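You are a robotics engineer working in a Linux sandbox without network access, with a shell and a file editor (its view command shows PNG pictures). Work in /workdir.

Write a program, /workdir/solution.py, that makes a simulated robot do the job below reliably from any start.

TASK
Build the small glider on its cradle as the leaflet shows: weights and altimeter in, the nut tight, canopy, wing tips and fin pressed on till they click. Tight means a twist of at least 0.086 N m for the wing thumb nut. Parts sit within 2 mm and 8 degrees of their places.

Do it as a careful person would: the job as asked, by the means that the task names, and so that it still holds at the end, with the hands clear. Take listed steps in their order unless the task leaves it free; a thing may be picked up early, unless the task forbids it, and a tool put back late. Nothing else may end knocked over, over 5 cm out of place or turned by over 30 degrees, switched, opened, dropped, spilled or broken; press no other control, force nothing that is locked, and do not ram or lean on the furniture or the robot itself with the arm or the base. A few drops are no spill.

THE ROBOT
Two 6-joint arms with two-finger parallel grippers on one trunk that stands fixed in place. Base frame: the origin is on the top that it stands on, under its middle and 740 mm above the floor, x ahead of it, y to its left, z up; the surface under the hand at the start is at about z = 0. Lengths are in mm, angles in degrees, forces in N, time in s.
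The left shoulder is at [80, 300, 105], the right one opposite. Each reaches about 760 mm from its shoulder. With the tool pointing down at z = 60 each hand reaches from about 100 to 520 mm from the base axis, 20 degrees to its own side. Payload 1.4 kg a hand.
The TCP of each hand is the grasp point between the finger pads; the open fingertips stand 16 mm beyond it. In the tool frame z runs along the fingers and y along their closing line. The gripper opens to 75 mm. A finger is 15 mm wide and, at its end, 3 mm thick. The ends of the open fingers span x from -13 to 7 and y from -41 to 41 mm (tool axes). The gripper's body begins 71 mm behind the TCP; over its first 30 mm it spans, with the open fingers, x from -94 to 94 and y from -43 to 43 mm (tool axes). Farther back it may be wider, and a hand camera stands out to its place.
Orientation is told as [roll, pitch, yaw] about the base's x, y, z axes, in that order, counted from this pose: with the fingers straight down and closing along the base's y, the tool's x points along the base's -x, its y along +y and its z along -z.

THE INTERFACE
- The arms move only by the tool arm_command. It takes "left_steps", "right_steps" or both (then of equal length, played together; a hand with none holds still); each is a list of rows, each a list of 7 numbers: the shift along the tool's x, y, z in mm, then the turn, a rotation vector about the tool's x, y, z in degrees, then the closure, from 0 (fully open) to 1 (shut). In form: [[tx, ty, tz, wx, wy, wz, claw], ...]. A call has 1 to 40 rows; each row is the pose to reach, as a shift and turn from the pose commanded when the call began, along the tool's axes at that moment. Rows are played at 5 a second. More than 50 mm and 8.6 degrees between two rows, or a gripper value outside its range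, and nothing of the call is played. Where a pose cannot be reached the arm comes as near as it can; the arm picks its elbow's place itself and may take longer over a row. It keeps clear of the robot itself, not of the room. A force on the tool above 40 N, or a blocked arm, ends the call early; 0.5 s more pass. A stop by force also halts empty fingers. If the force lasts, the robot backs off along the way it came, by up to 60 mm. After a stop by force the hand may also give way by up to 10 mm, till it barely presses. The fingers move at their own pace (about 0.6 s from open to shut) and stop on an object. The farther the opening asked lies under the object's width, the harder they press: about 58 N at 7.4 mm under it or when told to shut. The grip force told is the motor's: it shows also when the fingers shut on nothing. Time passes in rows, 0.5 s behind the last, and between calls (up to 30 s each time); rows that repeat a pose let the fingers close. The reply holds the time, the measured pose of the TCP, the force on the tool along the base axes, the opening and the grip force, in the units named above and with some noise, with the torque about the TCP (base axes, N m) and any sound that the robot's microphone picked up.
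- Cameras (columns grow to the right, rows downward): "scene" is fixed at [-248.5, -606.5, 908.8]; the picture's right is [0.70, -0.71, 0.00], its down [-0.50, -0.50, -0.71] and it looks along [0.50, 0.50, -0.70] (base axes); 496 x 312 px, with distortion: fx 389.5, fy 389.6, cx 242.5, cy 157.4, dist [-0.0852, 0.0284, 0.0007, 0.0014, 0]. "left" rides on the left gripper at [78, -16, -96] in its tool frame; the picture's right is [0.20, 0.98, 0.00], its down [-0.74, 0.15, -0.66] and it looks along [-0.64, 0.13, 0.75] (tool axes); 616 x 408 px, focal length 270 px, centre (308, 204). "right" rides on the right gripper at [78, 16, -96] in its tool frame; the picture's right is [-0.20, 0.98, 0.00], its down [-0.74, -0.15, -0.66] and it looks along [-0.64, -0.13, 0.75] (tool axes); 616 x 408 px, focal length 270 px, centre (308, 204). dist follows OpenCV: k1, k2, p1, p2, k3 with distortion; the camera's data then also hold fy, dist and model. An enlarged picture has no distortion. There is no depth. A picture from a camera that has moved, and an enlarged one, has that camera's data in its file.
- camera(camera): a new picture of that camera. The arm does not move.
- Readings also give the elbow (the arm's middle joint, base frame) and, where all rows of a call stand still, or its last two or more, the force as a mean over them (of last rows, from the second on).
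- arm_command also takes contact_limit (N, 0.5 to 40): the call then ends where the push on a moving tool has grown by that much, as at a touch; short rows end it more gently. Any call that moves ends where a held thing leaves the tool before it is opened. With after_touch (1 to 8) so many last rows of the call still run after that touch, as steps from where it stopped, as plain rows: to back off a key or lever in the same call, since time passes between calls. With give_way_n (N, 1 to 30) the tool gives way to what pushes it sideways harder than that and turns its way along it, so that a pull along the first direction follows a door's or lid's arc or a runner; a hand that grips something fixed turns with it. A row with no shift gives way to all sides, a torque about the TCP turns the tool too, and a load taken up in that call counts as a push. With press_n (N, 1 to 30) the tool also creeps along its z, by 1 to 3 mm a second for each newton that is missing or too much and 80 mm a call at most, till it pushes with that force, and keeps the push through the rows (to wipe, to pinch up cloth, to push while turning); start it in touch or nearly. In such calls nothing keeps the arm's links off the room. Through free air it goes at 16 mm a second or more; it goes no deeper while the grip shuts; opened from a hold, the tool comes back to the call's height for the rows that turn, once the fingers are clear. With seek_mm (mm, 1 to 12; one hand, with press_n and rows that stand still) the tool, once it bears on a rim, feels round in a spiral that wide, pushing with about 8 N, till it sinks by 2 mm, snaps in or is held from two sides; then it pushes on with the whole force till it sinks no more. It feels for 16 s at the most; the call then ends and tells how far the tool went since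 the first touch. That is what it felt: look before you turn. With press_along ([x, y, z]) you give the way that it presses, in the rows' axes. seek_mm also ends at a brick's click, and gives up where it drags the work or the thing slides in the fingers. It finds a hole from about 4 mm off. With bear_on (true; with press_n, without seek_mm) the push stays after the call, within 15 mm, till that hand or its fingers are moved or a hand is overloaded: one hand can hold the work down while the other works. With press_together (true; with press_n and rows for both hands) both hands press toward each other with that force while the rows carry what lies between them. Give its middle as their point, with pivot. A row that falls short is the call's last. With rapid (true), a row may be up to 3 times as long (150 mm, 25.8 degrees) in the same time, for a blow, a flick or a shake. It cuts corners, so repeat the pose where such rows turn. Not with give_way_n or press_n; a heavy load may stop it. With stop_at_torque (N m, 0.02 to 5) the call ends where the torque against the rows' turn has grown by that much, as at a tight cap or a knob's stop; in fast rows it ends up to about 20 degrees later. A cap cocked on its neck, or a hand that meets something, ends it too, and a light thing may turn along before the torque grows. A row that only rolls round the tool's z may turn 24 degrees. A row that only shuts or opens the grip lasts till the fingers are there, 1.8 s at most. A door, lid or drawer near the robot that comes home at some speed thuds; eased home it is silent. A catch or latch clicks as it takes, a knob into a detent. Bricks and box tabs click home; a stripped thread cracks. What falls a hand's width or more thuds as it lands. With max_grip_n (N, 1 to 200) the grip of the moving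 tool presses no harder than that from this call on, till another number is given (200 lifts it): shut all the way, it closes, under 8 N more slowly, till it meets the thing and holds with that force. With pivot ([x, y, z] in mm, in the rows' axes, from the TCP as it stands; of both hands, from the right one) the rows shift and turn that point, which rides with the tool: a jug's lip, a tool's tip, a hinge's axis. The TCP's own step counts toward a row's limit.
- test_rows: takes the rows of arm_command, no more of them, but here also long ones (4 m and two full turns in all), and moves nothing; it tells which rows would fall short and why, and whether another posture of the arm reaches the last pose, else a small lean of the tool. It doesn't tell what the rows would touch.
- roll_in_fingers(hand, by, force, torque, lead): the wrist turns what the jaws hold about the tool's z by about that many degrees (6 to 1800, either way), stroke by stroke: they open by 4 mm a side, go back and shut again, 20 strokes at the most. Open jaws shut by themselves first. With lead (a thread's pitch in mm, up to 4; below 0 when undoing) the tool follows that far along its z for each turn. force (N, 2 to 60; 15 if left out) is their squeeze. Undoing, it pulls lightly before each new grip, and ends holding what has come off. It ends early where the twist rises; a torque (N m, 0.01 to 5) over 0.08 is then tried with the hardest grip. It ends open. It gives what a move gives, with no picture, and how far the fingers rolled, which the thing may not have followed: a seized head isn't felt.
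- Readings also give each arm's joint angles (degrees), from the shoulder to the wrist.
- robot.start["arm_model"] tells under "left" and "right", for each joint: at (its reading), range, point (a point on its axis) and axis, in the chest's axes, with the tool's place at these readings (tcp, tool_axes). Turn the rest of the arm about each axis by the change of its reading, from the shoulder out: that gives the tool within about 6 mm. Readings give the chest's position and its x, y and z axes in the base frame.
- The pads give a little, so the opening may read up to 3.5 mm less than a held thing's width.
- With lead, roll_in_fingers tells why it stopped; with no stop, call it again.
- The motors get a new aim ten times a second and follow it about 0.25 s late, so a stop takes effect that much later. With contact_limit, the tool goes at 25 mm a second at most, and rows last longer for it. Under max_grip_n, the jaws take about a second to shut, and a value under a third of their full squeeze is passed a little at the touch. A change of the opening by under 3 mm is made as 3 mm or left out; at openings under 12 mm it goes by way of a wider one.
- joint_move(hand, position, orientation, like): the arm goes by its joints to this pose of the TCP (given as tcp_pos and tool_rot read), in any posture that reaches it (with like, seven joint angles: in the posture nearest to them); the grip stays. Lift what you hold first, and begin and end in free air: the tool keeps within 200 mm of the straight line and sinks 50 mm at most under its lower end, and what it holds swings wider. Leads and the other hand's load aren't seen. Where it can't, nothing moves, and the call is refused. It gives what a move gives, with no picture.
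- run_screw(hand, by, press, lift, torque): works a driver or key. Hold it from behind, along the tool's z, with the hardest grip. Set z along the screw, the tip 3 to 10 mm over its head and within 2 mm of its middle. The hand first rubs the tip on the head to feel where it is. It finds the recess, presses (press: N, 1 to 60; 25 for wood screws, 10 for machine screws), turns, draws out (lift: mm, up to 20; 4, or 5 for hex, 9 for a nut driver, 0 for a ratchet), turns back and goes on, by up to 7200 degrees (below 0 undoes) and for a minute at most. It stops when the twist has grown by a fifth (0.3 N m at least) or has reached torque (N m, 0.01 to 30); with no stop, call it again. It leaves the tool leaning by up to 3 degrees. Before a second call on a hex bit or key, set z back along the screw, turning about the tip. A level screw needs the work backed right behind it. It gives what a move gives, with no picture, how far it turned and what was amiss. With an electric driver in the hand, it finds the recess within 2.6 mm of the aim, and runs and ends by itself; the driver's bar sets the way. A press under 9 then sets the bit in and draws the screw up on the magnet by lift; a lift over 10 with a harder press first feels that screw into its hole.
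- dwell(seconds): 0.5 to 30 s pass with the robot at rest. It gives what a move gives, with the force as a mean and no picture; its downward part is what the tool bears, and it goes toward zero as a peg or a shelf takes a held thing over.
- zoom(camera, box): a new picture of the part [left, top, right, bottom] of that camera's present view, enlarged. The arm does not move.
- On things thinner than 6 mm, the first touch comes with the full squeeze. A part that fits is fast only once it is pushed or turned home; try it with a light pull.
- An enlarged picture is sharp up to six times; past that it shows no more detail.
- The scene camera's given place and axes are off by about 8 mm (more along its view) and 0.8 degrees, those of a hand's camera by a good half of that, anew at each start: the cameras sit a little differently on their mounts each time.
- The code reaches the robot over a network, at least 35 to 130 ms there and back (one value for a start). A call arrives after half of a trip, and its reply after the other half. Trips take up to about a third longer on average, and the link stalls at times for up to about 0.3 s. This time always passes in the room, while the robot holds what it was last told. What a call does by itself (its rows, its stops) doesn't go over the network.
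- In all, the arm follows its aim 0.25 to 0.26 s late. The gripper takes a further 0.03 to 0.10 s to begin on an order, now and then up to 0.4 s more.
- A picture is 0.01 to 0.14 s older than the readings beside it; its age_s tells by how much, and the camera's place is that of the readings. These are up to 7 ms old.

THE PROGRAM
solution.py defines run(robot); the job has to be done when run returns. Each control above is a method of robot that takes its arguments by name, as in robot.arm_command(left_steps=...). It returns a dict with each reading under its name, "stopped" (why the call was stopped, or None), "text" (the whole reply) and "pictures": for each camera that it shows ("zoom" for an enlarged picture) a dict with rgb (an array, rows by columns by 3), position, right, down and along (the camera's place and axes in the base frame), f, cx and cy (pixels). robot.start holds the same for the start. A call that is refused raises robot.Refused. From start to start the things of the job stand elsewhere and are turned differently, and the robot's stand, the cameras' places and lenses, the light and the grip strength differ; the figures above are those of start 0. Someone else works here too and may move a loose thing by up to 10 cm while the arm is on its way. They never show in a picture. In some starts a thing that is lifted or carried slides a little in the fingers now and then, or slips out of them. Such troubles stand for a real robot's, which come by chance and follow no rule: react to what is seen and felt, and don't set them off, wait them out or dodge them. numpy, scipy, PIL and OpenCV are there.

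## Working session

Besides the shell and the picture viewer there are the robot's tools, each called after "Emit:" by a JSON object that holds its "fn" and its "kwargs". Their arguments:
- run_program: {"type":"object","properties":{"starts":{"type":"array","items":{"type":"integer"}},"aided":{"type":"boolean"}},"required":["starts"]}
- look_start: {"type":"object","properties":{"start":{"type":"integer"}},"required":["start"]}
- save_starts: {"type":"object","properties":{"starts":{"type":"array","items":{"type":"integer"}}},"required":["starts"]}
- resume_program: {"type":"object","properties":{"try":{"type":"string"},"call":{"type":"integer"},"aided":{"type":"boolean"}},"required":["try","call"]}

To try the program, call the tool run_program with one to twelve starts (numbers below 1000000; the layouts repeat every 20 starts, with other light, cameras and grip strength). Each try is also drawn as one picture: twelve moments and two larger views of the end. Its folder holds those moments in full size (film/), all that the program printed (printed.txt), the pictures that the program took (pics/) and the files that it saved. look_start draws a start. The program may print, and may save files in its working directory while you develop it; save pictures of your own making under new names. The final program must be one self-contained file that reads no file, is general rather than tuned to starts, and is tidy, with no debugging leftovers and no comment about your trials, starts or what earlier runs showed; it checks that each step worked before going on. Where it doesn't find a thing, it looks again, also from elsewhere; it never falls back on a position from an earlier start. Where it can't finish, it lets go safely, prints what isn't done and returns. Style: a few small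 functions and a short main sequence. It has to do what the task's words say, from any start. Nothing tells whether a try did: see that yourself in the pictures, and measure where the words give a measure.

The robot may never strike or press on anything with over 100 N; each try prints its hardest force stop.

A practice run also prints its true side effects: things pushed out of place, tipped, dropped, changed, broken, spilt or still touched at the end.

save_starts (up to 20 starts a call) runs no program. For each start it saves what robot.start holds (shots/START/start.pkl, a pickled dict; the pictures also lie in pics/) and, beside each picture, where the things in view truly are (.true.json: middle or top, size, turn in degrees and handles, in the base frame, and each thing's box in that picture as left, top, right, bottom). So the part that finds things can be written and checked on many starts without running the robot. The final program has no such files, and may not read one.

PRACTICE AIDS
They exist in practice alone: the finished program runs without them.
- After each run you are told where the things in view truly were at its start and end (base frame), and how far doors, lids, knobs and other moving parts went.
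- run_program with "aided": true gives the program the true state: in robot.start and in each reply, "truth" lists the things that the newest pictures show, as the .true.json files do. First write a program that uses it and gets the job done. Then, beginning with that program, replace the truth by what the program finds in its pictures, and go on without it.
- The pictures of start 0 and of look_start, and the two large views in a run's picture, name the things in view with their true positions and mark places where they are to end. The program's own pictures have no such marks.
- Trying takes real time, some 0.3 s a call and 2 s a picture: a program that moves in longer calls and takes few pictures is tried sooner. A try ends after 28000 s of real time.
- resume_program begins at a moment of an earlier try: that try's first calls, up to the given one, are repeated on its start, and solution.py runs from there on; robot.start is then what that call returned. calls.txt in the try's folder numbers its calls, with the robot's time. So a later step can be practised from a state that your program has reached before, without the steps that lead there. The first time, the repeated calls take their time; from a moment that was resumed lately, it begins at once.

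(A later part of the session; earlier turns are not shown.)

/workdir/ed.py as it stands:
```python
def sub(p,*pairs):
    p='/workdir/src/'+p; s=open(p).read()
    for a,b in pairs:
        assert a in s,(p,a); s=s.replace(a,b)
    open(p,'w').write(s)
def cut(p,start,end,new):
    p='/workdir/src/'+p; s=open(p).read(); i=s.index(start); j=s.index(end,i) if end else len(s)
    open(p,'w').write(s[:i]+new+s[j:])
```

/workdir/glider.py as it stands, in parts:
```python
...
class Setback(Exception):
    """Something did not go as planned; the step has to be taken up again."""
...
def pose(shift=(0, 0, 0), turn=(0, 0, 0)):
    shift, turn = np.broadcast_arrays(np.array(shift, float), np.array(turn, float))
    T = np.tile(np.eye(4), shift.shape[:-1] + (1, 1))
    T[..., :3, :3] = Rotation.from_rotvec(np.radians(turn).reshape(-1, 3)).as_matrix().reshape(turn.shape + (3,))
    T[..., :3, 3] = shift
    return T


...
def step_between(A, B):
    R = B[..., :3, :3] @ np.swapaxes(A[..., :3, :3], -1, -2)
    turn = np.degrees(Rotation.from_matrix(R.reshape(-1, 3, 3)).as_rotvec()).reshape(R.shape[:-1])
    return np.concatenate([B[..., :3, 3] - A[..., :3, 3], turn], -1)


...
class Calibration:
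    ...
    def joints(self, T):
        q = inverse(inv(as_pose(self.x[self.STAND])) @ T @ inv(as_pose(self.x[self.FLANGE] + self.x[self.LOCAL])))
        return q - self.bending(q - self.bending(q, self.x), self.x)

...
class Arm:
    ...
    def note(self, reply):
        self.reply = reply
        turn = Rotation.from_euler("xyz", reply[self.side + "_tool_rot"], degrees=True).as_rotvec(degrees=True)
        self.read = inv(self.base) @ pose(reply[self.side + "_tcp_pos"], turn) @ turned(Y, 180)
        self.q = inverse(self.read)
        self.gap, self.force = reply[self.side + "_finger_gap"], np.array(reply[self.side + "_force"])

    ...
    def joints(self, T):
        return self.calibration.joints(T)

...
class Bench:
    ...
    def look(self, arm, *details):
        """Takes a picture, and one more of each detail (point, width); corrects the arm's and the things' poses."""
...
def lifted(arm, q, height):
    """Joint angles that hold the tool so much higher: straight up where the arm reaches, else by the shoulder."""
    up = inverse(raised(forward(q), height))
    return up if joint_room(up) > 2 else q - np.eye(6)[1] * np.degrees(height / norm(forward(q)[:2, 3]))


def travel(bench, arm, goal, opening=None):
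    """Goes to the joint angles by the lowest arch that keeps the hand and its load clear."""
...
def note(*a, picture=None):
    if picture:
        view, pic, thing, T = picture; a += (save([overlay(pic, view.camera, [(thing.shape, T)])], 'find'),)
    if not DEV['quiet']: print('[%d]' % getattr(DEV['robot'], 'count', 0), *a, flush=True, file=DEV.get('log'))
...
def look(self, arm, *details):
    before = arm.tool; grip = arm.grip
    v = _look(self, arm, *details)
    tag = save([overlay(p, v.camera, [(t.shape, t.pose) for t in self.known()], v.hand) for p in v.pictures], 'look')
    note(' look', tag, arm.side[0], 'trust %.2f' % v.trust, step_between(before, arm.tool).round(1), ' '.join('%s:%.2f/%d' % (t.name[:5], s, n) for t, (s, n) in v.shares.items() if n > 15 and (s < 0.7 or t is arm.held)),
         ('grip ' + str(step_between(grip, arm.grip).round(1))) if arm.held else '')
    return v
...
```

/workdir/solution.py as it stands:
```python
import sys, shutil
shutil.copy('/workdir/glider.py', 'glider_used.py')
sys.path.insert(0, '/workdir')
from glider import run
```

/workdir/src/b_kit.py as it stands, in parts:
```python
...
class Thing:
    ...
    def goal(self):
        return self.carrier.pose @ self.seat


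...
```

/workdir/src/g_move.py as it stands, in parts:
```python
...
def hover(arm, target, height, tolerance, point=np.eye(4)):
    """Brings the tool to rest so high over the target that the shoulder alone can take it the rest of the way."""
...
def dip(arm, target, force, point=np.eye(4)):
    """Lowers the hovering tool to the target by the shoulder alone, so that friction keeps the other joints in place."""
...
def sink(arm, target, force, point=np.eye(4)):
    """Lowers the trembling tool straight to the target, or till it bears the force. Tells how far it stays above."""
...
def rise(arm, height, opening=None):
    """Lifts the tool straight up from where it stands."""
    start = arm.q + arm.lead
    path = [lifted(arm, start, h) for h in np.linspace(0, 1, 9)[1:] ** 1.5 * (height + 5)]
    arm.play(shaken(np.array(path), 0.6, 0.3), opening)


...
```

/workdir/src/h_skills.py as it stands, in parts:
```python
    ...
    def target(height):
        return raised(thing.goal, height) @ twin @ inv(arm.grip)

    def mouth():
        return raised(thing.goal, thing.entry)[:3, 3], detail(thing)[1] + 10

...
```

```bash
cd /workdir; cat src/e_see.py src/f_plan.py
```

```text
# ------------------------------------------------------------------------------------------------------------ seeing

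@dataclass
class View:
    arm: Arm
    pictures: list
    camera: np.ndarray
    hand: list  # the parts of the hand, which hide things


def grown(mask, pixels):
    return cv2.dilate(mask, np.ones((2 * pixels + 1,) * 2, np.uint8))


def alike(a, b):
    return a in (b, "printed") or (a in HUES and b in HUES and abs(HUES[a][0] - HUES[b][0]) < HUES[a][1] + HUES[b][1] + 2)


def overlap(evidence, silhouette):
    """How well a silhouette covers the pixels of the thing's colour, 1 at best."""
    area = silhouette.sum() + 1.0
    inside, around = evidence[silhouette > 0], evidence[grown(silhouette, int(area ** 0.5 / 5) + 1) > silhouette]
    return (inside.sum() - (around > 0).sum()) / max((inside != 0).sum(), 0.5 * area)


class Bench:
    """What is known of the things on the table, and how the hand cameras keep it up to date."""

    def __init__(self, robot):
        self.robot = robot
        self.arms = [Arm(robot, "left"), Arm(robot, "right")]
        self.fixtures, self.parts = make_kit()

    def known(self, *but):
        return [thing for thing in self.fixtures + self.parts if thing.pose is not None and thing not in but]

    def blockers(self, view, thing):
        return view.hand + [(other.shape, other.pose, 0.0) for other in self.known(thing)]

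    def photo(self, arm):
        picture = Picture(self.robot.camera(camera=arm.side)["pictures"][arm.side], arm.grey)
        arm.grey = picture.grey
        arm.q = inverse(inv(arm.base) @ picture.read @ inv(arm.read_mount))
        return picture

    def zoom(self, arm, wide, camera, point, width):
        """An enlarged picture of so many mm round the point."""
        seen = inv(camera)[:3] @ np.r_[point, 1]
        half = wide.size / 2 * np.clip(width * wide.f / max(seen[2], 1) / wide.size[1], 1 / 6, 0.9)
        middle = np.clip(wide.project(seen), half, wide.size - half)
        box = np.r_[middle - half, middle + half].astype(int).tolist()
        return Picture(self.robot.zoom(camera=arm.side, box=box)["pictures"]["zoom"], wide.grey)

    def look(self, arm, *details):
        """Takes a picture, and one more of each detail (point, width); corrects the arm's and the things' poses."""
        pictures = [self.photo(arm)]
        camera, covariance = arm.calibration.predict(arm.q, arm.mount)
        hand = arm.fingers(arm.tool, 2.5)
        things = [thing for thing in self.known() if all(thing is not a.held for a in self.arms if a is not arm)]
        if arm.held:
            arm.held.pose = arm.tool @ arm.grip
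        doubt = np.sqrt(np.diag(covariance) @ spread(1, 3 ** 2) / 3)
        eye = hunt(pictures[0], camera, covariance, *self.landmarks(camera, arm)) if doubt > 5 else camera
        levels = [level for level in (5, 3) if level < 2 * doubt] + [1.6, 0.8]
        eye, posterior, places = fit(pictures, camera, covariance, things, hand, levels, eye, arm.held)
        pictures += [self.zoom(arm, pictures[0], eye, *detail) for detail in details]
        if details:
            eye, posterior, places = fit(pictures, camera, covariance, things, hand, (1.0, 0.5, 0.25), eye, arm.held, places)
        view = View(arm, pictures, eye, arm.fingers(eye @ inv(arm.mount), 2.5))
        shares = [agreement(pictures, eye, thing.shape, T, view.hand + [(t.shape, U, 0.0) for t, U in zip(things, places) if t is not thing])
                  for thing, T in zip(things, places)]
        view.shares = dict(zip(things, shares))
        share, count = np.array([s for thing, s in view.shares.items() if thing is not arm.held]).T
        view.trust = share @ count / (count.sum() + 10)
        if view.trust > 0.55:
            arm.calibration.correct(arm.q, arm.mount, eye, posterior)
        for thing, T, (share, count) in zip(things, places, shares):
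            if share > 0.55 and count > 15 and thing is arm.held:
                arm.grip = arm.mount @ inv(eye) @ T
                thing.pose = arm.tool @ arm.grip
            elif share > 0.55 and count > 15 and view.trust > 0.55:
                thing.pose = T
        return view

    def landmarks(self, camera, arm):
        """Points on the outlines of the brightly coloured things, and their colours."""
        points, colours = [], []
        for thing in self.known(arm.held):
            eye = (inv(thing.pose) @ camera)[:3, 3]
            s = thing.shape.outline(eye, 0.015)
            keep = s["rim"] & (s["colour"] >= COLOURS.index("red")) & (s["colour"] != COLOURS.index("tan"))
            keep &= ~thing.shape.hides(eye, s["point"] + 1.5 * s["out"] + 60 * unit(s["point"] - eye), 0)
            points.append(apply(thing.pose, s["point"][keep]))
            colours.append(s["colour"][keep])
        return np.vstack(points), np.concatenate(colours)

    def calibrate_mount(self, arm):
        """Finds where the camera truly sits on the hand from the outlines of the fingers."""
        covariance = np.diag(spread(3.5, 0.35) ** 2)
        for opening in (20, 45, OPEN):
            arm.play([arm.aim] * 4, opening)
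            picture = self.photo(arm)
            fingers = [Thing("finger", shape, T, STILL) for shape, T, _ in arm.fingers(pose(), 0)]
            edges = [visible_edges(picture, arm.mount, t.shape, t.pose, []) for t in fingers]
            points = np.vstack([s["point"][s["rim"]] for s in edges])
            start = hunt(picture, arm.mount, covariance, points, np.full(len(points), COLOURS.index("dark")))
            arm.mount, covariance, _ = fit([picture], arm.mount, covariance, fingers, [], (1.0, 0.5, 0.3), start)
            covariance += np.diag(spread(0.4, 0.03) ** 2)

    def evidence(self, view, picture, thing):
        """For each pixel: 1 where it has the thing's colour, 0 where other things may hide it, -1 elsewhere."""
        hidden, confusing = np.zeros((2, *picture.size[::-1]), np.uint8)
        for shape, T, _ in self.blockers(view, thing):
            hidden |= picture.silhouette(shape.solids, inv(view.camera) @ T)
            confusing |= picture.silhouette([s for s in shape.solids if alike(s.colour, thing.colour)], inv(view.camera) @ T)
        blur = int(picture.f / 250) + 1
        own = (picture.masks[COLOURS.index(thing.colour)] > 0.5) & (grown(confusing, blur + 1) == 0)
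        own = cv2.morphologyEx(own.astype(np.uint8), cv2.MORPH_CLOSE, np.ones((blur + 1, blur + 1)))
        cv2.drawContours(own, cv2.findContours(own, cv2.RETR_EXTERNAL, cv2.CHAIN_APPROX_SIMPLE)[0], -1, 1, -1)
        return np.where(own, 1, np.where(grown(hidden, blur + 1), 0, -1)).astype(np.float32)

    def blobs(self, view, picture, evidence, thing):
        """The places of the patches that could be the thing, the likeliest first."""
        found = []
        size = np.sort(thing.shape.high - thing.shape.low)
        _, _, stats, middles = cv2.connectedComponentsWithStats((evidence > 0).astype(np.uint8))
        for area, uv in zip(stats[1:, cv2.CC_STAT_AREA], middles[1:]):
            place = self.on_floor(view, picture, uv, size[0] / 2)
            depth = (place - view.camera[:3, 3]) @ view.camera[:3, 2]
            share = area * (depth / picture.f) ** 2 / (size[1] * size[2])
            if area > 15 and 40 < depth < 550 and 0.15 < share < 2.5 and -450 < place[0] < 330 and -500 < place[1] < 600:
                found.append((abs(np.log(share)), place))
        return [place for _, place in sorted(found, key=lambda entry: entry[0])]

    @staticmethod
    def on_floor(view, picture, uv, height):
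        eye, ray = view.camera[:3, 3], view.camera[:3, :3] @ picture.ray(uv)
        place = eye + ray * (BOARD_TOP + height - eye[2]) / min(ray[2], -0.01)
        return eye + ray * (floor_height(place) + height - eye[2]) / min(ray[2], -0.01)

    def guesses(self, view, picture, evidence, thing, place):
        """The ways of lying near the place whose silhouettes fit best."""
        small = cv2.resize(evidence, None, fx=0.25, fy=0.25, interpolation=cv2.INTER_AREA)
        scored = []
        for rest in thing.rests:
            symmetric = len(thing.twins) > 8 and abs(rest[2, 2]) > 0.9
            for yaw in range(0, 1 if symmetric else 180 if len(thing.twins) > 1 else 360, 12):
                T = thing.lying(rest, place, yaw)
                middle = apply(T, thing.shape.middle[None])[0]
                stencil = picture.silhouette(thing.shape.solids, inv(view.camera) @ T).astype(np.float32)
                stencil = cv2.resize(stencil, None, fx=0.25, fy=0.25, interpolation=cv2.INTER_AREA)
                reach = int(stencil.sum() ** 0.5 / 2) + 2
                scores = cv2.matchTemplate(np.pad(small, reach), stencil, cv2.TM_CCORR)
                _, best, _, where = cv2.minMaxLoc(scores)
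                uv = picture.project(inv(view.camera)[:3] @ np.r_[middle, 1]) + 4 * (np.array(where) - reach)
                moved = self.on_floor(view, picture, uv, middle[2] - floor_height(middle))
                scored.append((best, id(rest), yaw // 90, thing.lying(rest, moved, yaw)))
        kinds = {(rest, quarter): T for _, rest, quarter, T in sorted(scored, key=lambda entry: entry[0])}
        return list(kinds.values())

    def find(self, view, thing):
        """Searches a fresh view for the thing, lying anywhere. Tells how sure the find is, from 0 to 1."""
        wide = view.pictures[0]
        blockers = self.blockers(view, thing)

        def cover(T, view, picture, evidence):
            return overlap(evidence, picture.silhouette(thing.shape.solids, inv(view.camera) @ T))

        for place in self.blobs(view, wide, self.evidence(view, wide, thing), thing)[:3]:
            picture = self.zoom(view.arm, wide, view.camera, place, 1.3 * norm(thing.shape.high - thing.shape.low) + 15)
            sighting = view, picture, self.evidence(view, picture, thing)
            scored = []
            for T in sorted(self.guesses(*sighting, thing, place), key=lambda T: -cover(T, *sighting))[:4]:
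                guess = Thing("guess", thing.shape, T, LYING * [3, 3, 1, 1, 1, 3])
                T = fit([picture], view.camera, 1e-6 * np.eye(6), [guess], blockers, (2, 1, 0.5))[2][0]
                share, count = agreement([picture], view.camera, thing.shape, T, blockers)
                shown = count / max(agreement([picture], view.camera, thing.shape, T, [])[1], 1)
                now = (cover(T, *sighting) + share) / 2
                before = max(cover(T, *thing.sighting), 0) if thing.sighting else 0
                scored.append((now + before / 2, now, shown, T))
            _, quality, shown, T = max(scored, key=lambda entry: entry[0])
            note("find", thing.name, [np.round(s[:3], 2).tolist() for s in scored], step_between(pose(), T).round(1), picture=(view, picture, thing, T))
            if quality > 0.45:
                thing.pose, thing.slack, thing.sighting = T, LYING, sighting
                return min(quality, shown)
        return 0.0


# ---------------------------------------------------------------------------------------------------------- planning

FINGER_SKIN = {side: np.vstack([solid.skin(spacing) for solid, spacing in zip(shape.solids, (5, 11, 16))])
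               for side, shape in FINGERS.items()}
BODY_SKIN = np.vstack([solid.skin(spacing) for solid, spacing in zip(HAND_BODY.solids, (22, 36))])
CAMERA_SKIN = box((-15, 15), (-15, 15), (-28, 2), "dark").skin(14)
SPARE = 4.0  # between each open finger and the thing


def hand_points(arm, gap):
    """Points on the hand, and how far each should keep from things."""
    points = np.vstack([skin + side * gap / 2 * Y for side, skin in FINGER_SKIN.items()] + [BODY_SKIN, apply(arm.mount, CAMERA_SKIN)])
    return points, np.minimum(0.3 + 0.08 * (16 - points[:, 2]), 8)


def clearance(things, tools, points, margins, reach=12):
    """For each pose of the tool, how far its points stay beyond their margins from the floor and the things."""
    world = apply(tools, points)
    room = (world[..., 2] - floor_height(world) - margins).min(-1)
    low, high = world.min(-2) - reach - 8, world.max(-2) + reach + 8
    for thing in things:
        corners = apply(thing.pose, thing.shape.corners)
        near = np.flatnonzero((room > -5) & (low < corners.max(0)).all(-1) & (high > corners.min(0)).all(-1))
        distance = thing.shape.distance(apply(inv(thing.pose) @ tools[near], points), reach + 8)
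        room[near] = np.minimum(room[near], (distance - margins).min(-1))
    return np.minimum(room, reach)


def grasp_options(bench, arm, thing, T, rise, grasps=None):
    """For each grasp, the cost of having it on the thing at the pose T, and the best such pose of the tool."""
    grasps = grasps or thing.grasps
    tools = T @ thing.twins @ np.array([grasp.tool for grasp in grasps])[:, None]
    room = np.minimum(arm.room(tools), arm.room(raised(tools, rise)))
    cost = np.where((room > 3) & (tools[..., 2, 2] < -0.5), np.maximum(12 - room, 0) / 5 + 2 * (1 + tools[..., 2, 2]), np.inf)
    widths = np.array([round(grasp.width / 3) * 3 for grasp in grasps])
    for width in np.unique(widths):
        chosen = np.isfinite(cost) & (widths == width)[:, None]
        points, margins = hand_points(arm, width + 2 * SPARE)
        free = clearance(bench.known(thing), tools[chosen], points, margins, 4)
        cost[chosen] += np.where(free > -2.5, (4 - free) / 4 - 3 * np.minimum(free, 0), np.inf)
    return cost.min(1), tools[np.arange(len(grasps)), cost.argmin(1)]


def relay_places(bench, thing):
    """Poses on a free patch of the board, in reach of both arms, where the thing can be put down and taken anew."""
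    spots = np.array(list(itertools.product(range(-160, -30, 15), range(-240, 250, 15), [BOARD_TOP + 8])))
    free = np.min([other.shape.distance(apply(inv(other.pose), spots), 80) for other in bench.known(thing)], 0)
    far = np.max([norm(spots - arm.calibration.x[Calibration.STAND][:3], axis=1) for arm in bench.arms], 0)
    spot = spots[np.argmax(free - 0.25 * np.maximum(far - 400, 0) - 0.02 * far)]
    round_thing = len(thing.twins) > 8
    return [thing.lying(rest, spot, yaw) for rest in thing.rests
            for yaw in range(0, 1 if round_thing and abs(rest[2, 2]) > 0.9 else 180 if len(thing.twins) > 1 else 360, 20)]


def plan_carry(bench, thing):
    """The arm, the grasp and the tool's pose to take the thing with, and where to put it down (None: on its seat)."""
    def options(T, rise):
        costs, tools = zip(*[grasp_options(bench, arm, thing, T, rise) for arm in bench.arms])
        return np.concatenate(costs), np.concatenate(tools)

    own = np.array([grasp.cost for grasp in thing.grasps] * 2)
    first, tools = options(thing.pose, 30)
    places, costs = [None], [options(raised(thing.goal, thing.drop), thing.entry - thing.drop + 22)[0]]
    if (first + own + costs[0]).min() > 5:
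        places += relay_places(bench, thing)
        costs += [options(T, 30)[0] for T in places[1:]]
    costs, to_go = np.array(costs), np.r_[0, np.full(len(places) - 1, np.inf)]
    for _ in range(3):
        onward = (to_go[:, None] + costs).min(0) + own
        to_go = np.minimum(to_go, (costs + onward).min(1) + 4)
    total = to_go[:, None] + costs + own + first
    place, k = np.unravel_index(total.argmin(), total.shape)
    if np.isinf(total[place, k]):
        raise Setback("no way to grasp it")
    note("plan", thing.name, total.min().round(1), first[k].round(1), own[k].round(1), costs[place, k].round(1))
    return bench.arms[k // len(thing.grasps)], thing.grasps[k % len(thing.grasps)], tools[k], places[place]


def lifted(arm, q, height):
    """Joint angles that hold the tool so much higher: straight up where the arm reaches, else by the shoulder."""
    up = inverse(raised(forward(q), height))
    return up if joint_room(up) > 2 else q - np.eye(6)[1] * np.degrees(height / norm(forward(q)[:2, 3]))


def travel(bench, arm, goal, opening=None):
    """Goes to the joint angles by the lowest arch that keeps the hand and its load clear."""
    points, margins = hand_points(arm, max(arm.gap, opening or 0))
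    if arm.held:
        load = apply(arm.grip, np.vstack([solid.skin(9) for solid in arm.held.shape.solids]))
        points, margins = np.r_[points, load], np.r_[margins, 0.03 * norm(load, axis=1)]
    arches = []
    for up, down in sorted(itertools.product((0, 25, 50, 80, 120, 170), repeat=2), key=sum):
        way = [arm.aim, lifted(arm, arm.aim, up), lifted(arm, goal, down), goal]
        path = arm.route(*way[1:], pace=0.3)
        tools = arm.calibration.tool(path)
        from_ends = np.minimum(*[norm(step_between(tools, end) * spread(1, 2), axis=1) for end in tools[[0, -1]]])
        room = clearance(bench.known(arm.held), tools, points, margins, 16) - np.minimum(from_ends / 3, 16)
        arches.append((room.min() if joint_room(path).min() > -1 else -99, way))
        if arches[-1][0] > -1:
            break
    room, way = max(arches, key=lambda arch: round(arch[0]))
    note("travel", arm.side, len(arches), round(room, 1))
    arm.play([*arm.route(*way[1:], pace=0.7 if arm.held else 1.0), goal, goal, goal], opening)


def viewpoint(bench, arm, point, distance, bearing=None, but=None):
    """Joint angles from which the camera sees the point beside the fingers, if it can be along the bearing."""
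    yaws, leans = np.reshape(np.meshgrid(np.arange(0, 360, 15), np.arange(-45, 31, 15)), (2, -1))
    tools = turned(Z, yaws) @ turned(Y, leans + 180)
    rays = tools[:, :3, :3] @ unit(np.array([-0.3, 0.08 * arm.sign, 0.95]))
    eyes = point - distance * rays
    tools[:, :3, 3] = eyes - tools[:, :3, :3] @ arm.mount[:3, 3]
    q = arm.joints(tools)
    usable = (arm.room(tools) > 5) & (clearance(bench.known(arm.held), tools, *hand_points(arm, OPEN), 25) > 20)
    cost = np.where(usable, abs(q[:, 5]) / 90 + 3 * abs(rays[:, 2] + 0.8), np.inf)
    if bearing is not None:
        cost += 4 * (1 - rays[:, :2] @ bearing[:2])
    for thing in bench.known(but):
        cost += 5 * thing.shape.hides(inv(thing.pose)[:3] @ np.r_[point, 1], apply(inv(thing.pose), eyes), 4)
    return cost.min(), q[cost.argmin()]
```

```bash
cd /workdir; cat src/g_move.py src/h_skills.py src/i_main.py src/z_dev.py; cat build.py ed.py g.py
```

```text
# ------------------------------------------------------------------------------------------------------ fine motions

def compliance(arm, point):
    """How far the joints yield, in degrees per N, to a force along each axis at a point of the tool; and how the point
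    moves with the joints."""
    moves = (apply(arm.calibration.tool(arm.q + 0.01 * np.eye(6)), point[None])[:, 0] - apply(arm.tool, point[None])) / 0.01
    return np.degrees(moves) / STIFFNESS[:, None], moves


def shaken(path, first, last):
    """The path with a dying tremble on it, and a rest at its end."""
    tremble = np.linspace(first, last, len(path)) * (-1) ** np.arange(len(path))
    return [*(path + np.outer(tremble, SHAKE)), path[-1]]


def dipped(arm, q, height):
    """The joint angles after the shoulder alone has moved the tool down by so much."""
    return q + np.eye(6)[1] * np.degrees(height / (norm(forward(q)[:2, 3]) - SHOULDER))


def miss(arm, target, point):
    """By what step a frame that rides with the tool would miss its place, if the shoulder alone lowered it there."""
    q = arm.q
    for _ in range(3):
        step = step_between(arm.calibration.tool(q) @ point, target @ point)
        q = dipped(arm, q, -step[2])
    return step


def hover(arm, target, height, tolerance, point=np.eye(4)):
    """Brings the tool to rest so high over the target that the shoulder alone can take it the rest of the way."""
    goal = dipped(arm, arm.joints(target), -height)
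    for attempt in range(6):
        above = arm.tool[2, 3] - target[2, 3] - height
        error = miss(arm, target, point)
        note("   hover", attempt, error.round(2), "above %.1f" % above, "lead", arm.lead.round(2))
        if norm(error[:2]) < tolerance and norm(error[3:]) < 2.5 * tolerance + 0.5 and -3 < above < 4:
            return
        rows = int(np.clip(abs(above) / 2.5, 8, 16))
        share = np.minimum(np.arange(1, rows + 1) / (rows if above > 6 else 2), 1)
        arm.play(shaken(arm.aim + np.outer(share, goal + arm.lead - arm.aim), 1.3, 0.3))
        arm.lead = arm.lead + 0.5 * (goal - arm.q)


def height_over(arm, target, point):
    return (arm.tool @ point)[2, 3] - (target @ point)[2, 3]


def dip(arm, target, force, point=np.eye(4)):
    """Lowers the hovering tool to the target by the shoulder alone, so that friction keeps the other joints in place."""
    for _ in range(4):
        above = height_over(arm, target, point)
        note("   dip above %.1f" % above, step_between(arm.tool @ point, target @ point).round(1), arm.force, (arm.aim - arm.q).round(2))
        if above < 1 or arm.force[2] > force:
            break
        end = dipped(arm, arm.aim, max(above, 2))
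        arm.play([*np.linspace(arm.aim, end, int(above / 2.5) + 2)[1:], end])
    arm.lead[1] = min(arm.aim[1] - arm.q[1], arm.lead[1] + 1)


def sink(arm, target, force, point=np.eye(4)):
    """Lowers the trembling tool straight to the target, or till it bears the force. Tells how far it stays above."""
    push, before = 0.0, np.inf
    for _ in range(14):
        above = height_over(arm, target, point)
        note("   sink above %.1f push %.1f" % (above, push), step_between(arm.tool @ point, target @ point).round(1), arm.force, (arm.aim - arm.q).round(2))
        if above < 0.8 or (before - above < 1 and (arm.force[2] > force or push > force + 3)):
            break
        push = push + 2.5 if before - above < 1.5 else max(push - 1, 0)
        step = min(above, 3 if push else 7)
        end = arm.joints(raised(target, above - step)) + arm.lead - push * compliance(arm, point[:3, 3])[0][:, 2]
        arm.play(shaken(np.linspace(arm.aim, end, 7)[1:], 1.2, 0.5))
        before = above
    return above


def press(arm, point, most):
    """Pushes straight down with a point of the tool, harder and harder, till it clicks. Tells whether it did."""
    start, give = arm.q + arm.lead, compliance(arm, point)[0][:, 2]
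    for force in range(6, most + 1, 3):
        end = start - force * give
        arm.play([*np.linspace(arm.aim, end, 4)[1:], end])
        note("   press", force, arm.force, apply(arm.tool, point[None])[0].round(2))
        if "click" in arm.reply["text"]:
            return True
    return False


def relax(arm):
    """Takes the force off the tool where it stands."""
    end = dipped(arm, arm.q + arm.lead, -1.5)
    arm.play(shaken(np.vstack([arm.route(end, pace=0.3), end, end, end]), 0.6, 0.3))


def rise(arm, height, opening=None):
    """Lifts the tool straight up from where it stands."""
    start = arm.q + arm.lead
    path = [lifted(arm, start, h) for h in np.linspace(0, 1, 9)[1:] ** 1.5 * (height + 5)]
    arm.play(shaken(np.array(path), 0.6, 0.3), opening)


def grip(arm, opening):
    arm.play([arm.aim] * 5, opening)


# ------------------------------------------------------------------------------------------------------------ skills

def park(bench, arm):
    q = np.array([arm.sign * 15, -15, 100, 80, 90, 0.0])
    if norm(arm.aim - q) > 1:
        travel(bench, arm, q)


def alone(bench, arm):
    """Clears the other arm out of this one's way."""
    for other in bench.arms:
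        if other is not arm:
            park(bench, other)


def visit(bench, point, distance, bearings=(None,), but=None, details=()):
    """Looks at the point with the hand that sees it best, if it can be along one of the bearings."""
    options = [(*viewpoint(bench, arm, point, distance, bearing, but), arm) for arm in bench.arms for bearing in bearings if not arm.held]
    cost, q, arm = min(options, key=lambda option: option[0] + np.nan_to_num(norm(option[1] - option[2].q)) / 200)
    if np.isinf(cost):
        return None
    alone(bench, arm)
    travel(bench, arm, q, OPEN)
    return bench.look(arm, *details)


def get_ready(bench):
    """Raises the arms, and finds the cameras' places on the hands and the board's place before the robot."""
    for arm in bench.arms:
        arm.play(arm.route(lifted(arm, arm.q, 60)))
        for bearing in (-35, -50, -20, -5):
            arm.calibration = Calibration(np.r_[arm.base[:3, 3] - [390, -70, 0], 0, 0, 0], [45, 65, 3, 0.7, 0.7, 2])
            arm.jump(np.array([arm.sign * bearing, -8, 88, 82, 90, 0.0]))
            if bearing == -35:
                bench.calibrate_mount(arm)
            if bench.look(arm).trust > 0.55:
                break
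        else:
            raise Setback("the board is not to be seen")
        park(bench, arm)
    middle = np.mean([arm.calibration.x[Calibration.STAND][:3] - arm.base[:3, 3] for arm in bench.arms], 0)
    bench.fixtures.append(Thing("camera mast", mast_shape(), pose(middle), STILL))


def inspect(bench, thing):
    """Takes a close look at a loose thing from its side, to be sure how it lies. Forgets it if it is not there."""
    place, side = thing.middle, thing.pose[:3, 1]
    bearings = [[None], [side, -side]][len(thing.twins) == 1], [X, Y], [-Y, -X], [Y], [-Y]
    for choices in bearings:
        view = visit(bench, place, 210, choices, thing)
        thing.pose = None
        if view and view.trust > 0.55 and bench.find(view, thing) > 0.7:
            return True
    thing.pose = thing.sighting = None
    return False


def survey(bench, wanted):
    """Searches the table for loose things, first where they were last seen."""
    points = [(-150, 80), (-150, 280), (-150, -120), (40, -100), (20, -330), (60, 100), (-280, 0), (-170, -330), (-300, 200),
              (-300, -200), (200, -250), (200, -60), (-60, 420)]
    for distance, bearings in ((290, [None]), (220, [Y, -Y])):
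        for point in points:
            view = visit(bench, np.r_[point, BOARD_TOP], distance, bearings)
            spotted = [thing for thing in wanted if view and view.trust > 0.55 and bench.find(view, thing)]
            wanted = [thing for thing in wanted if not (thing in spotted and inspect(bench, thing))]
            if not wanted:
                return True
    return False


def detail(thing, T=None):
    """The part of a thing that is worth an enlarged picture."""
    T = thing.pose if T is None else T
    size = min(norm(thing.shape.high - thing.shape.low), 70)
    return apply(T, np.array([[0, 0, thing.shape.middle[2] * 0.7]]))[0], size + 15


def seen(view, thing):
    share, count = view.shares.get(thing, (0, 0))
    return share > 0.55 and count > 15


def widest(bench, arm, thing, tool, width):
    """The opening that leaves the fingers most room between the thing and its neighbours."""
    openings = np.minimum(width + 2 * np.array([2.5, 4, 6, 9]), OPEN)
    points = [hand_points(arm, opening) for opening in openings]
    rooms = [clearance(bench.known(thing), tool[None], p, m - 3 * (p[:, 2] > 8))[0] for p, m in points]
    return openings[np.argmax(np.minimum(rooms, (openings - width) / 2) + openings / 50)]


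def pick(bench, thing):
    """Takes the thing up. Returns the arm, and where the thing has to be put down (None: on its seat)."""
    arm, grasp, tool, relay = plan_carry(bench, thing)
    hold = inv(thing.pose) @ tool
    opening = widest(bench, arm, thing, tool, grasp.width)
    alone(bench, arm)
    travel(bench, arm, lifted(arm, arm.joints(tool), 40), opening)
    for tolerance in (2.0, 1.0):
        if not seen(bench.look(arm, detail(thing)), thing):
            raise Setback("it is not where it was")
        hover(arm, thing.pose @ hold, 18, tolerance)
    if sink(arm, thing.pose @ hold, 6) > 3:
        rise(arm, 30)
        raise Setback("the fingers met something")
    grip(arm, 0)
    note("gap", arm.gap, grasp.width)
    if not -4.5 < arm.gap - grasp.width < 2.5:
        grip(arm, opening)
        rise(arm, 30)
        raise Setback("the fingers did not close on it")
    arm.held, arm.grip = thing, inv(arm.tool) @ thing.pose
    arm.grip[1, 3] = inv(hold)[1, 3]
    arm.width, thing.slack = grasp.width, HELD * 1.5
    rise(arm, 30)
    view = bench.look(arm, detail(thing, arm.tool @ arm.grip))
    thing.slack = HELD
    return arm, relay


def let_go(bench, arm, slack):
    thing = arm.held
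    thing.pose, thing.slack, arm.held = arm.tool @ arm.grip, slack, None
    grip(arm, min(arm.width + 2 * SPARE, OPEN))
    rise(arm, 30)


def best_twin(bench, arm, thing, T, rise):
    """The tool's pose that has the held thing at the pose T, or at one that looks the same."""
    cost, tools = grasp_options(bench, arm, thing, T, rise, [Grasp(inv(arm.grip), arm.width, 0)])
    if np.isinf(cost[0]):
        raise Setback("it cannot be placed as it is held")
    return tools[0]


def put_down(bench, arm, place):
    thing = arm.held
    hold = inv(place) @ raised(best_twin(bench, arm, thing, raised(place, 2), 25), -2)
    travel(bench, arm, lifted(arm, arm.joints(place @ hold), 30))
    bench.look(arm)
    hover(arm, place @ hold, 12, 2.0)
    sink(arm, raised(place @ hold, -1), 5)
    relax(arm)
    let_go(bench, arm, LYING * 1.5)
    thing.pose = nudged(thing.pose, step_between(thing.pose, place @ hold @ arm.grip) * [0, 0, 1, 1, 1, 0])
    thing.sighting = None


def insert(bench, arm):
    """Lowers the held thing into its hole or onto its pins."""
    thing = arm.held
    tool = best_twin(bench, arm, thing, raised(thing.goal, thing.drop + 1), thing.entry - thing.drop + 12)
    twin = inv(raised(thing.goal, thing.drop + 1)) @ tool @ arm.grip

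    def target(height):
        return raised(thing.goal, height) @ twin @ inv(arm.grip)

    def mouth():
        return raised(thing.goal, thing.entry)[:3, 3], detail(thing)[1] + 10

    point, level = arm.grip @ inv(twin), thing.entry
    travel(bench, arm, lifted(arm, arm.joints(target(level)), 28))
    bench.look(arm, mouth())
    for offset in 0.8 * np.array([0 * X, 0 * X, X, -X, Y, -Y]):
        offset = offset + thing.aside * X * (level > thing.entry - 3)
        hover(arm, pose(offset) @ target(level), 7, 1.2, point)
        bench.look(arm, mouth())
        point = arm.grip @ inv(twin)
        hover(arm, pose(offset) @ target(level), 7, 0.7, point)
        dip(arm, pose(offset) @ target(level - 3), 6, point)
        sink(arm, target(thing.drop), 7, point)
        bench.look(arm, mouth())
        point = arm.grip @ inv(twin)
        level = (arm.tool @ point)[2, 3] - thing.goal[2, 3]
        note("insert", step_between(thing.goal, arm.tool @ point).round(2))
        if level < thing.drop + 2.5:
            return point
        rise(arm, 14)
    raise Setback("it does not go in")


def carry(bench, thing):
    for leg in range(4):
        arm, relay = pick(bench, thing)
        checkpoint(bench, 'held%d_%d' % (bench.parts.index(thing), leg))
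        if relay is None:
            return arm
        put_down(bench, arm, relay)
        inspect(bench, thing)


def run(robot):
    bench = resume(robot, '017', 'held3_0')
    for thing in bench.parts[3:6]:
        arm = next((a for a in bench.arms if a.held), None) or carry(bench, thing)
        point = insert(bench, arm)
        checkpoint(bench, 'in%d' % bench.parts.index(thing))
        if thing.clicks:
            press(arm, point[:3, 3], 33)
        relax(arm)
        let_go(bench, arm, np.array([0.5, 0.5, 1, 1, 1, 2]))
        thing.pose = thing.goal
        bench.look(arm, detail(thing))
        note('seated', step_between(thing.goal, thing.pose))
        checkpoint(bench, 'done%d' % bench.parts.index(thing))


# DEV
import os, pickle, time
np.set_printoptions(linewidth=200, suppress=True, precision=2)
DEV = dict(n=0, dir='dbg', quiet=False, robot=None)
def overlay(picture, camera, items, hand=()):
    im = (255 * (picture.rgb / 255.) ** 0.75).astype(np.uint8)
    items = list(items) + [(a, b) for a, b, _ in hand]
    for i, (sh, T) in enumerate(items):
        for u in visible_edges(picture, camera, sh, T, [(a, b, 0) for j, (a, b) in enumerate(items) if j != i], 4)['uv']:
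            x, y = np.rint(u).astype(int); im[y, x] = (255, 0, 255)
    return im[::-1, ::-1]
def save(ims, tag):
    os.makedirs(DEV['dir'], exist_ok=True); DEV['n'] += 1
    cv2.imwrite('%s/%03d.jpg' % (DEV['dir'], DEV['n']), np.hstack(ims)[..., ::-1], [cv2.IMWRITE_JPEG_QUALITY, 93]); return '#%d' % DEV['n']
def note(*a, picture=None):
    if picture:
        view, pic, thing, T = picture; a += (save([overlay(pic, view.camera, [(thing.shape, T)])], 'find'),)
    if not DEV['quiet']: print('[%d]' % getattr(DEV['robot'], 'count', 0), *a, flush=True, file=DEV.get('log'))
_look = Bench.look
def look(self, arm, *details):
    before = arm.tool; grip = arm.grip
    v = _look(self, arm, *details)
    tag = save([overlay(p, v.camera, [(t.shape, t.pose) for t in self.known()], v.hand) for p in v.pictures], 'look')
    note(' look', tag, arm.side[0], 'trust %.2f' % v.trust, step_between(before, arm.tool).round(1), ' '.join('%s:%.2f/%d' % (t.name[:5], s, n) for t, (s, n) in v.shares.items() if n > 15 and (s < 0.7 or t is arm.held)),
         ('grip ' + str(step_between(grip, arm.grip).round(1))) if arm.held else '')
    return v
Bench.look = look
class Recorder:
    def __init__(s, robot):
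        s.robot, s.start, s.Refused, s.count = robot, robot.start, robot.Refused, 0
        s.file = open('rec.pkl', 'wb'); pickle.dump(robot.start, s.file)
    def __getattr__(s, name):
        def call(**kw):
            r = getattr(s.robot, name)(**kw); s.count += 1
            pickle.dump((name, kw, r), s.file); s.file.flush()
            extra = {k: v for k, v in r.items() if not k.startswith(('left', 'right', 'chest')) and k not in ('text', 'clock', 'pictures', 'truth') and v}
            if extra: note('REPLY', name, extra, [l for l in r['text'].split('\n') if not l.startswith(('left', 'right', 'chest', 'clock'))])
            return r
        return call
if 'run' in globals():
    _run = run
    def run(robot):
        DEV['robot'] = Recorder(robot); t = time.time(); DEV['log'] = open('log.txt', 'w')
        try: _run(DEV['robot'])
        finally: print('real %.0f s, cpu %.0f s' % (time.time() - t, time.process_time()))

def checkpoint(bench, name):
    robots = [bench.robot]; bench.robot = None
    for a in bench.arms: a.robot = None; a.reply = None
    pickle.dump((bench, DEV['robot'].count, DEV['n']), open('cp_%s.pkl' % name, 'wb'))
    bench.robot = robots[0]
    for a in bench.arms: a.robot = robots[0]
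    note('CHECKPOINT', name)
def restore(robot, path):
    bench, count, n = pickle.load(open(path, 'rb')); bench.robot = robot; robot.count = count; DEV['n'] = n
    for a in bench.arms: a.robot = robot
    return bench
def refresh(bench):
    fixtures, parts = make_kit()
    for old, new in zip(bench.fixtures[:3] + bench.parts, fixtures + parts):
        for k, v in vars(new).items():
            if k not in ('pose', 'slack', 'carrier', 'sighting', 'done') or k not in vars(old): setattr(old, k, v)
    return bench
def resume(robot, run, name):
    import glob
    return refresh(restore(robot, glob.glob('/workdir/runs/%s*/cp_%s.pkl' % (run, name))[0]))
import glob,sys
src=''.join(open(f).read() for f in sorted(glob.glob('/workdir/src/[a-y]_*.py')))
open('/workdir/glider.py','w').write(src+open('/workdir/src/z_dev.py').read())
open('/workdir/solution.py','w').write("import sys, shutil\nshutil.copy('/workdir/glider.py', 'glider_used.py')\nsys.path.insert(0, '/workdir')\nfrom glider import run\n")
def sub(p,*pairs):
    p='/workdir/src/'+p; s=open(p).read()
    for a,b in pairs:
        assert a in s,(p,a); s=s.replace(a,b)
    open(p,'w').write(s)
def cut(p,start,end,new):
    p='/workdir/src/'+p; s=open(p).read(); i=s.index(start); j=s.index(end,i) if end else len(s)
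    open(p,'w').write(s[:i]+new+s[j:])
# g.py RUN n1 n2 ... : stack dbg pictures into pics/a.png
import sys,glob,cv2,numpy as np
d=sorted(glob.glob('/workdir/runs/%s*'%sys.argv[1]))[-1]
ims=[cv2.imread('%s/dbg/%03d.jpg'%(d,int(n))) for n in sys.argv[2:]]
tiles=[im[:,k:k+616] for im in ims for k in range(0,im.shape[1],616)]
while len(tiles)%2: tiles.append(tiles[0]*0)
tiles=[cv2.resize(t,(616,408)) for t in tiles]
cv2.imwrite('/workdir/pics/a.png',np.vstack([np.hstack(tiles[k:k+2]) for k in range(0,len(tiles),2)]))
```

```bash
cd /workdir; cat > e.py <<'E'
from ed import *
sub('g_move.py',("arm.lead = arm.lead + 0.5 * (goal - arm.q)","arm.lead = np.clip(arm.lead + 0.5 * (goal - arm.q), -2, 2)"))
cut('h_skills.py','    point, level = arm.grip @ inv(twin), thing.entry','    raise Setback("it does not go in")','''    travel(bench, arm, lifted(arm, arm.joints(target(thing.entry)), 28))
    for offset in 0.8 * np.array([0 * X, 0 * X, X, -X, Y, -Y]):
        for tolerance in (1.2, 0.7):
            bench.look(arm, mouth())
            hover(arm, pose(offset + thing.aside * X) @ target(thing.entry), 7, tolerance, arm.grip @ inv(twin))
        dip(arm, pose(offset + thing.aside * X) @ target(thing.entry - 3), 6, arm.grip @ inv(twin))
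        sink(arm, target(thing.drop), 7, arm.grip @ inv(twin))
        bench.look(arm, mouth())
        point = arm.grip @ inv(twin)
        level = (arm.tool @ point)[2, 3] - thing.goal[2, 3]
        note("insert", step_between(thing.goal, arm.tool @ point).round(2))
        if level < thing.drop + 2.5 + 2.5 * thing.clicks:
            return point
        rise(arm, thing.entry - level + 10)
''')
E
python e.py; python build.py; grep -n "" runs/018*/log.txt | head -30
```

```text
1:[189] travel right 6 0.0
2:[193]  look #52 r trust 0.89 [-2.   0.3 -0.4 -0.1  0.2  0.4] canop:0.96/157 grip [ 0.1 -0.1  0.1  0.2  0.1  0. ]
3:[193]    hover 0 [ 1.02  0.57 -0.04  4.6  -3.66 -1.23] above 18.6 lead [-0.03  0.02 -0.08 -0.11  0.    0.08]
4:[194]    hover 1 [ 0.04 -1.41 -0.01  0.29 -0.35 -0.05] above -1.1 lead [-0.1  -0.4   0.32 -0.39  0.04  0.04]
5:[195]    hover 2 [-0.85 -0.33 -0.01 -0.32  0.32 -0.07] above -2.5 lead [-0.07 -0.5   0.18 -0.15  0.03  0.1 ]
6:[197]  look #53 r trust 0.93 [ 0.  -0.4 -0.4  0.   0.1 -0.2] canop:0.92/256 grip [ 0.4  0.  -0.8  0.8  0.6  0.1]
7:[197]    hover 0 [-0.37  0.21 -0.01  0.46 -0.44  0.26] above -2.3 lead [-0.07 -0.5   0.18 -0.15  0.03  0.1 ]
8:[197]    dip above 7.7 [-0.6 -0.1 -7.7 -0.2  0.2  0.3] [0.5 0.5 1. ] [ 0.03 -0.58 -0.07  0.19  0.03  0.17]
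9:[198]    dip above 5.1 [ 0.5  0.2 -5.1  0.3 -0.4  0.2] [-1.4 -1.6 -0.4] [-0.03  0.29  0.02 -0.06  0.13  0.16]
10:[199]    dip above 1.7 [ 0.4  0.4 -1.7  0.8 -0.8  0.2] [-0.3  0.1 -0.1] [-0.01  0.59  0.03 -0.03  0.09  0.17]
11:[200]    dip above -1.3 [ 0.8  1.1  1.3  1.3 -1.2  0.2] [-1.2 -1.6 -0.3] [-0.01  0.43 -0.06 -0.03  0.05  0.17]
12:[200]    sink above 17.7 push 0.0 [  2.3   1.1 -17.7   1.3  -1.2   0.2] [-1.2 -1.6 -0.3] [-0.01  0.43 -0.06 -0.03  0.05  0.17]
13:[201]    sink above 7.4 push 0.0 [ 1.5  0.1 -7.4  0.9 -0.6  0. ] [2.5 2.9 0.8] [-0.34 -0.48  0.47 -0.6  -0.11 -0.17]
14:[202]    sink above 2.8 push 0.0 [ 0.6 -0.3 -2.8  0.2 -0.5  0.1] [0.  0.7 3.5] [-0.01  0.12  1.07 -1.21  0.3   0.04]
15:[203]    sink above 2.8 push 0.0 [ 0.9 -0.2 -2.8 -0.  -0.4  0.1] [1.  0.7 3.2] [-0.01  0.38  0.82 -1.02  0.36  0.04]
16:[204]    sink above 2.4 push 2.5 [ 1.5 -0.1 -2.4 -0.1 -0.3 -0.2] [-1.3 -2.2  4.2] [-0.1   1.08  0.92 -1.07  0.84  0.24]
17:[205]    sink above 2.2 push 5.0 [ 1.1  0.4 -2.2 -0.1 -0.3  0. ] [ 0.2 -0.5  6.2] [ 0.02  1.63  1.22 -1.32  1.3   0.14]
18:[206]    sink above 1.7 push 7.5 [ 1.3  0.5 -1.7 -0.  -0.4  0. ] [-1.4 -1.  10. ] [ 0.02  2.02  1.65 -1.67  1.78  0.13]
19:[208]  look #54 r trust 0.88 [ 0.3 -0.   1.3  0.2  0.1 -0.1] canop:0.92/176 grip [ 0.5  0.1 -0.5  0.   0.5 -0.1]
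20:[208] insert [-1.57 -0.04  3.34  0.07  0.99 -0.09]
21:[209]    hover 0 [ 2.96  2.85 -0.03  2.46 -3.22  0.25] above 6.3 lead [-0.07  0.43  0.18 -0.15  0.03  0.1 ]
22:[210]    hover 1 [ 0.85  1.17 -0.01  0.58 -0.94  0.09] above -1.0 lead [ 0.03 -0.    0.56 -0.71  0.19  0.16]
23:[211]    hover 2 [ 1.3   0.07 -0.01 -0.22  0.05  0.15] above -3.1 lead [-0.01 -0.08  0.31 -0.56  0.24  0.04]
24:[212]    hover 3 [ 1.05  0.25 -0.01 -0.07  0.21  0.14] above -2.8 lead [-0.09 -0.13  0.08 -0.43  0.18 -0.11]
25:[214]  look #55 r trust 0.89 [-0.2 -0.5 -1.5 -0.2  0.1  0.1] canop:0.92/184 grip [ 0.2  0.1 -0.1 -0.2 -0.1 -0.1]
26:[214]    hover 0 [ 1.71  0.44 -0.01 -0.13  0.44 -0.05] above -4.3 lead [-0.09 -0.13  0.08 -0.43  0.18 -0.11]
27:[215]    hover 1 [ 1.35  0.64 -0.01 -0.1   0.06 -0.2 ] above -2.7 lead [-0.14 -0.17 -0.15 -0.33  0.19 -0.06]
28:[216]    hover 2 [ 1.58  0.57 -0.01  0.   -0.51  0.02] above -0.6 lead [-0.1  -0.21 -0.17 -0.48  0.38 -0.04]
29:[217]    hover 3 [ 1.63  0.66 -0.01  0.02 -0.22  0.01] above -1.2 lead [-0.13 -0.21 -0.29 -0.52  0.45 -0.07]
30:[218]    hover 4 [ 1.29  0.31 -0.01  0.06 -0.47 -0.08] above -0.2 lead [-0.11 -0.27 -0.24 -0.69  0.61 -0.02]
```

Emit:
{"fn": "resume_program", "kwargs": {"try": "runs/017_start0", "call": 189}}

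```text
start 0: the program crashed; ended at 613 s after 230 calls; force stops 0; side effects: rig washer is still touched; picture: runs/019_start0/film.png
truly, at the start (base frame, mm): brass nose weight middle [149.0, -9.0, 13.0], turned 120.0 degrees; brass nose weight middle [352.0, 239.0, 22.0], turned 31.0 degrees; altimeter middle [297.0, 216.0, 22.0], turned 158.0 degrees; yellow wing middle [443.0, -315.0, 29.0], turned -90.0 degrees; black wing washer middle [228.0, -160.0, 22.0], turned -90.0 degrees; tailplane middle [423.0, 170.0, 25.0], turned -90.0 degrees; teal canopy middle [225.0, 24.0, 20.0], turned 65.0 degrees; wing thumb nut middle [347.0, -355.0, 16.0], turned 64.0 degrees; green wing tip middle [298.0, 322.0, 38.0], turned -90.0 degrees; red wing tip middle [298.0, -437.0, 38.0], turned -90.0 degrees; orange fin middle [231.0, -320.0, 53.0], turned -90.0 degrees; small glider leaflet middle [589.0, 265.0, 142.0], turned -90.0 degrees; white fuselage middle [363.0, -50.0, 65.0], turned -90.0 degrees; glider rigging board middle [423.0, -20.0, 37.0], turned -90.0 degrees; orange t-shirt middle [522.0, -640.0, 35.0], its own corners (two of the hem, then the upper outer ends) [[441.0, -635.0, 2.0], [517.0, -617.0, 1.0], [538.0, -738.0, 1.0], [461.0, -567.0, 3.0]], the middle of its top edge [614.0, -693.0, 2.0], 17% lying open; red terry cloth middle [277.0, -647.0, 20.0], its own corners [[267.0, -621.0, 3.0], [381.0, -622.0, 3.0], [390.0, -650.0, 3.0], [195.0, -580.0, 3.0]], 26% lying open
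truly, at the end (base frame, mm): yellow wing middle [324.0, -50.0, 80.0], turned -90.0 degrees; black wing washer middle [331.0, -52.0, 106.0], turned -44.0 degrees; tailplane middle [423.0, 170.0, 25.0], turned -90.0 degrees; teal canopy middle [251.0, -50.0, 63.0], turned -90.0 degrees; wing thumb nut middle [347.0, -355.0, 16.0], turned 64.0 degrees; green wing tip middle [298.0, 321.0, 38.0], turned -90.0 degrees; red wing tip middle [298.0, -436.0, 38.0], turned -90.0 degrees; orange fin middle [231.0, -320.0, 53.0], turned -90.0 degrees; white fuselage middle [364.0, -50.0, 65.0], turned -90.0 degrees; glider rigging board middle [423.0, -20.0, 37.0], turned -90.0 degrees; small glider leaflet middle [589.0, 265.0, 142.0], turned -90.0 degrees
real 449 s, cpu 14 s
Traceback (most recent call last):
  File "/workdir/glider.py", line 1393, in run
    try: _run(DEV['robot'])
         ~~~~^^^^^^^^^^^^^^
  File "/workdir/glider.py", line 1338, in run
    point = insert(bench, arm)
  File "/workdir/glider.py", line 1321, in insert
    raise Setback("it does not go in")
glider.Setback: it does not go in
```

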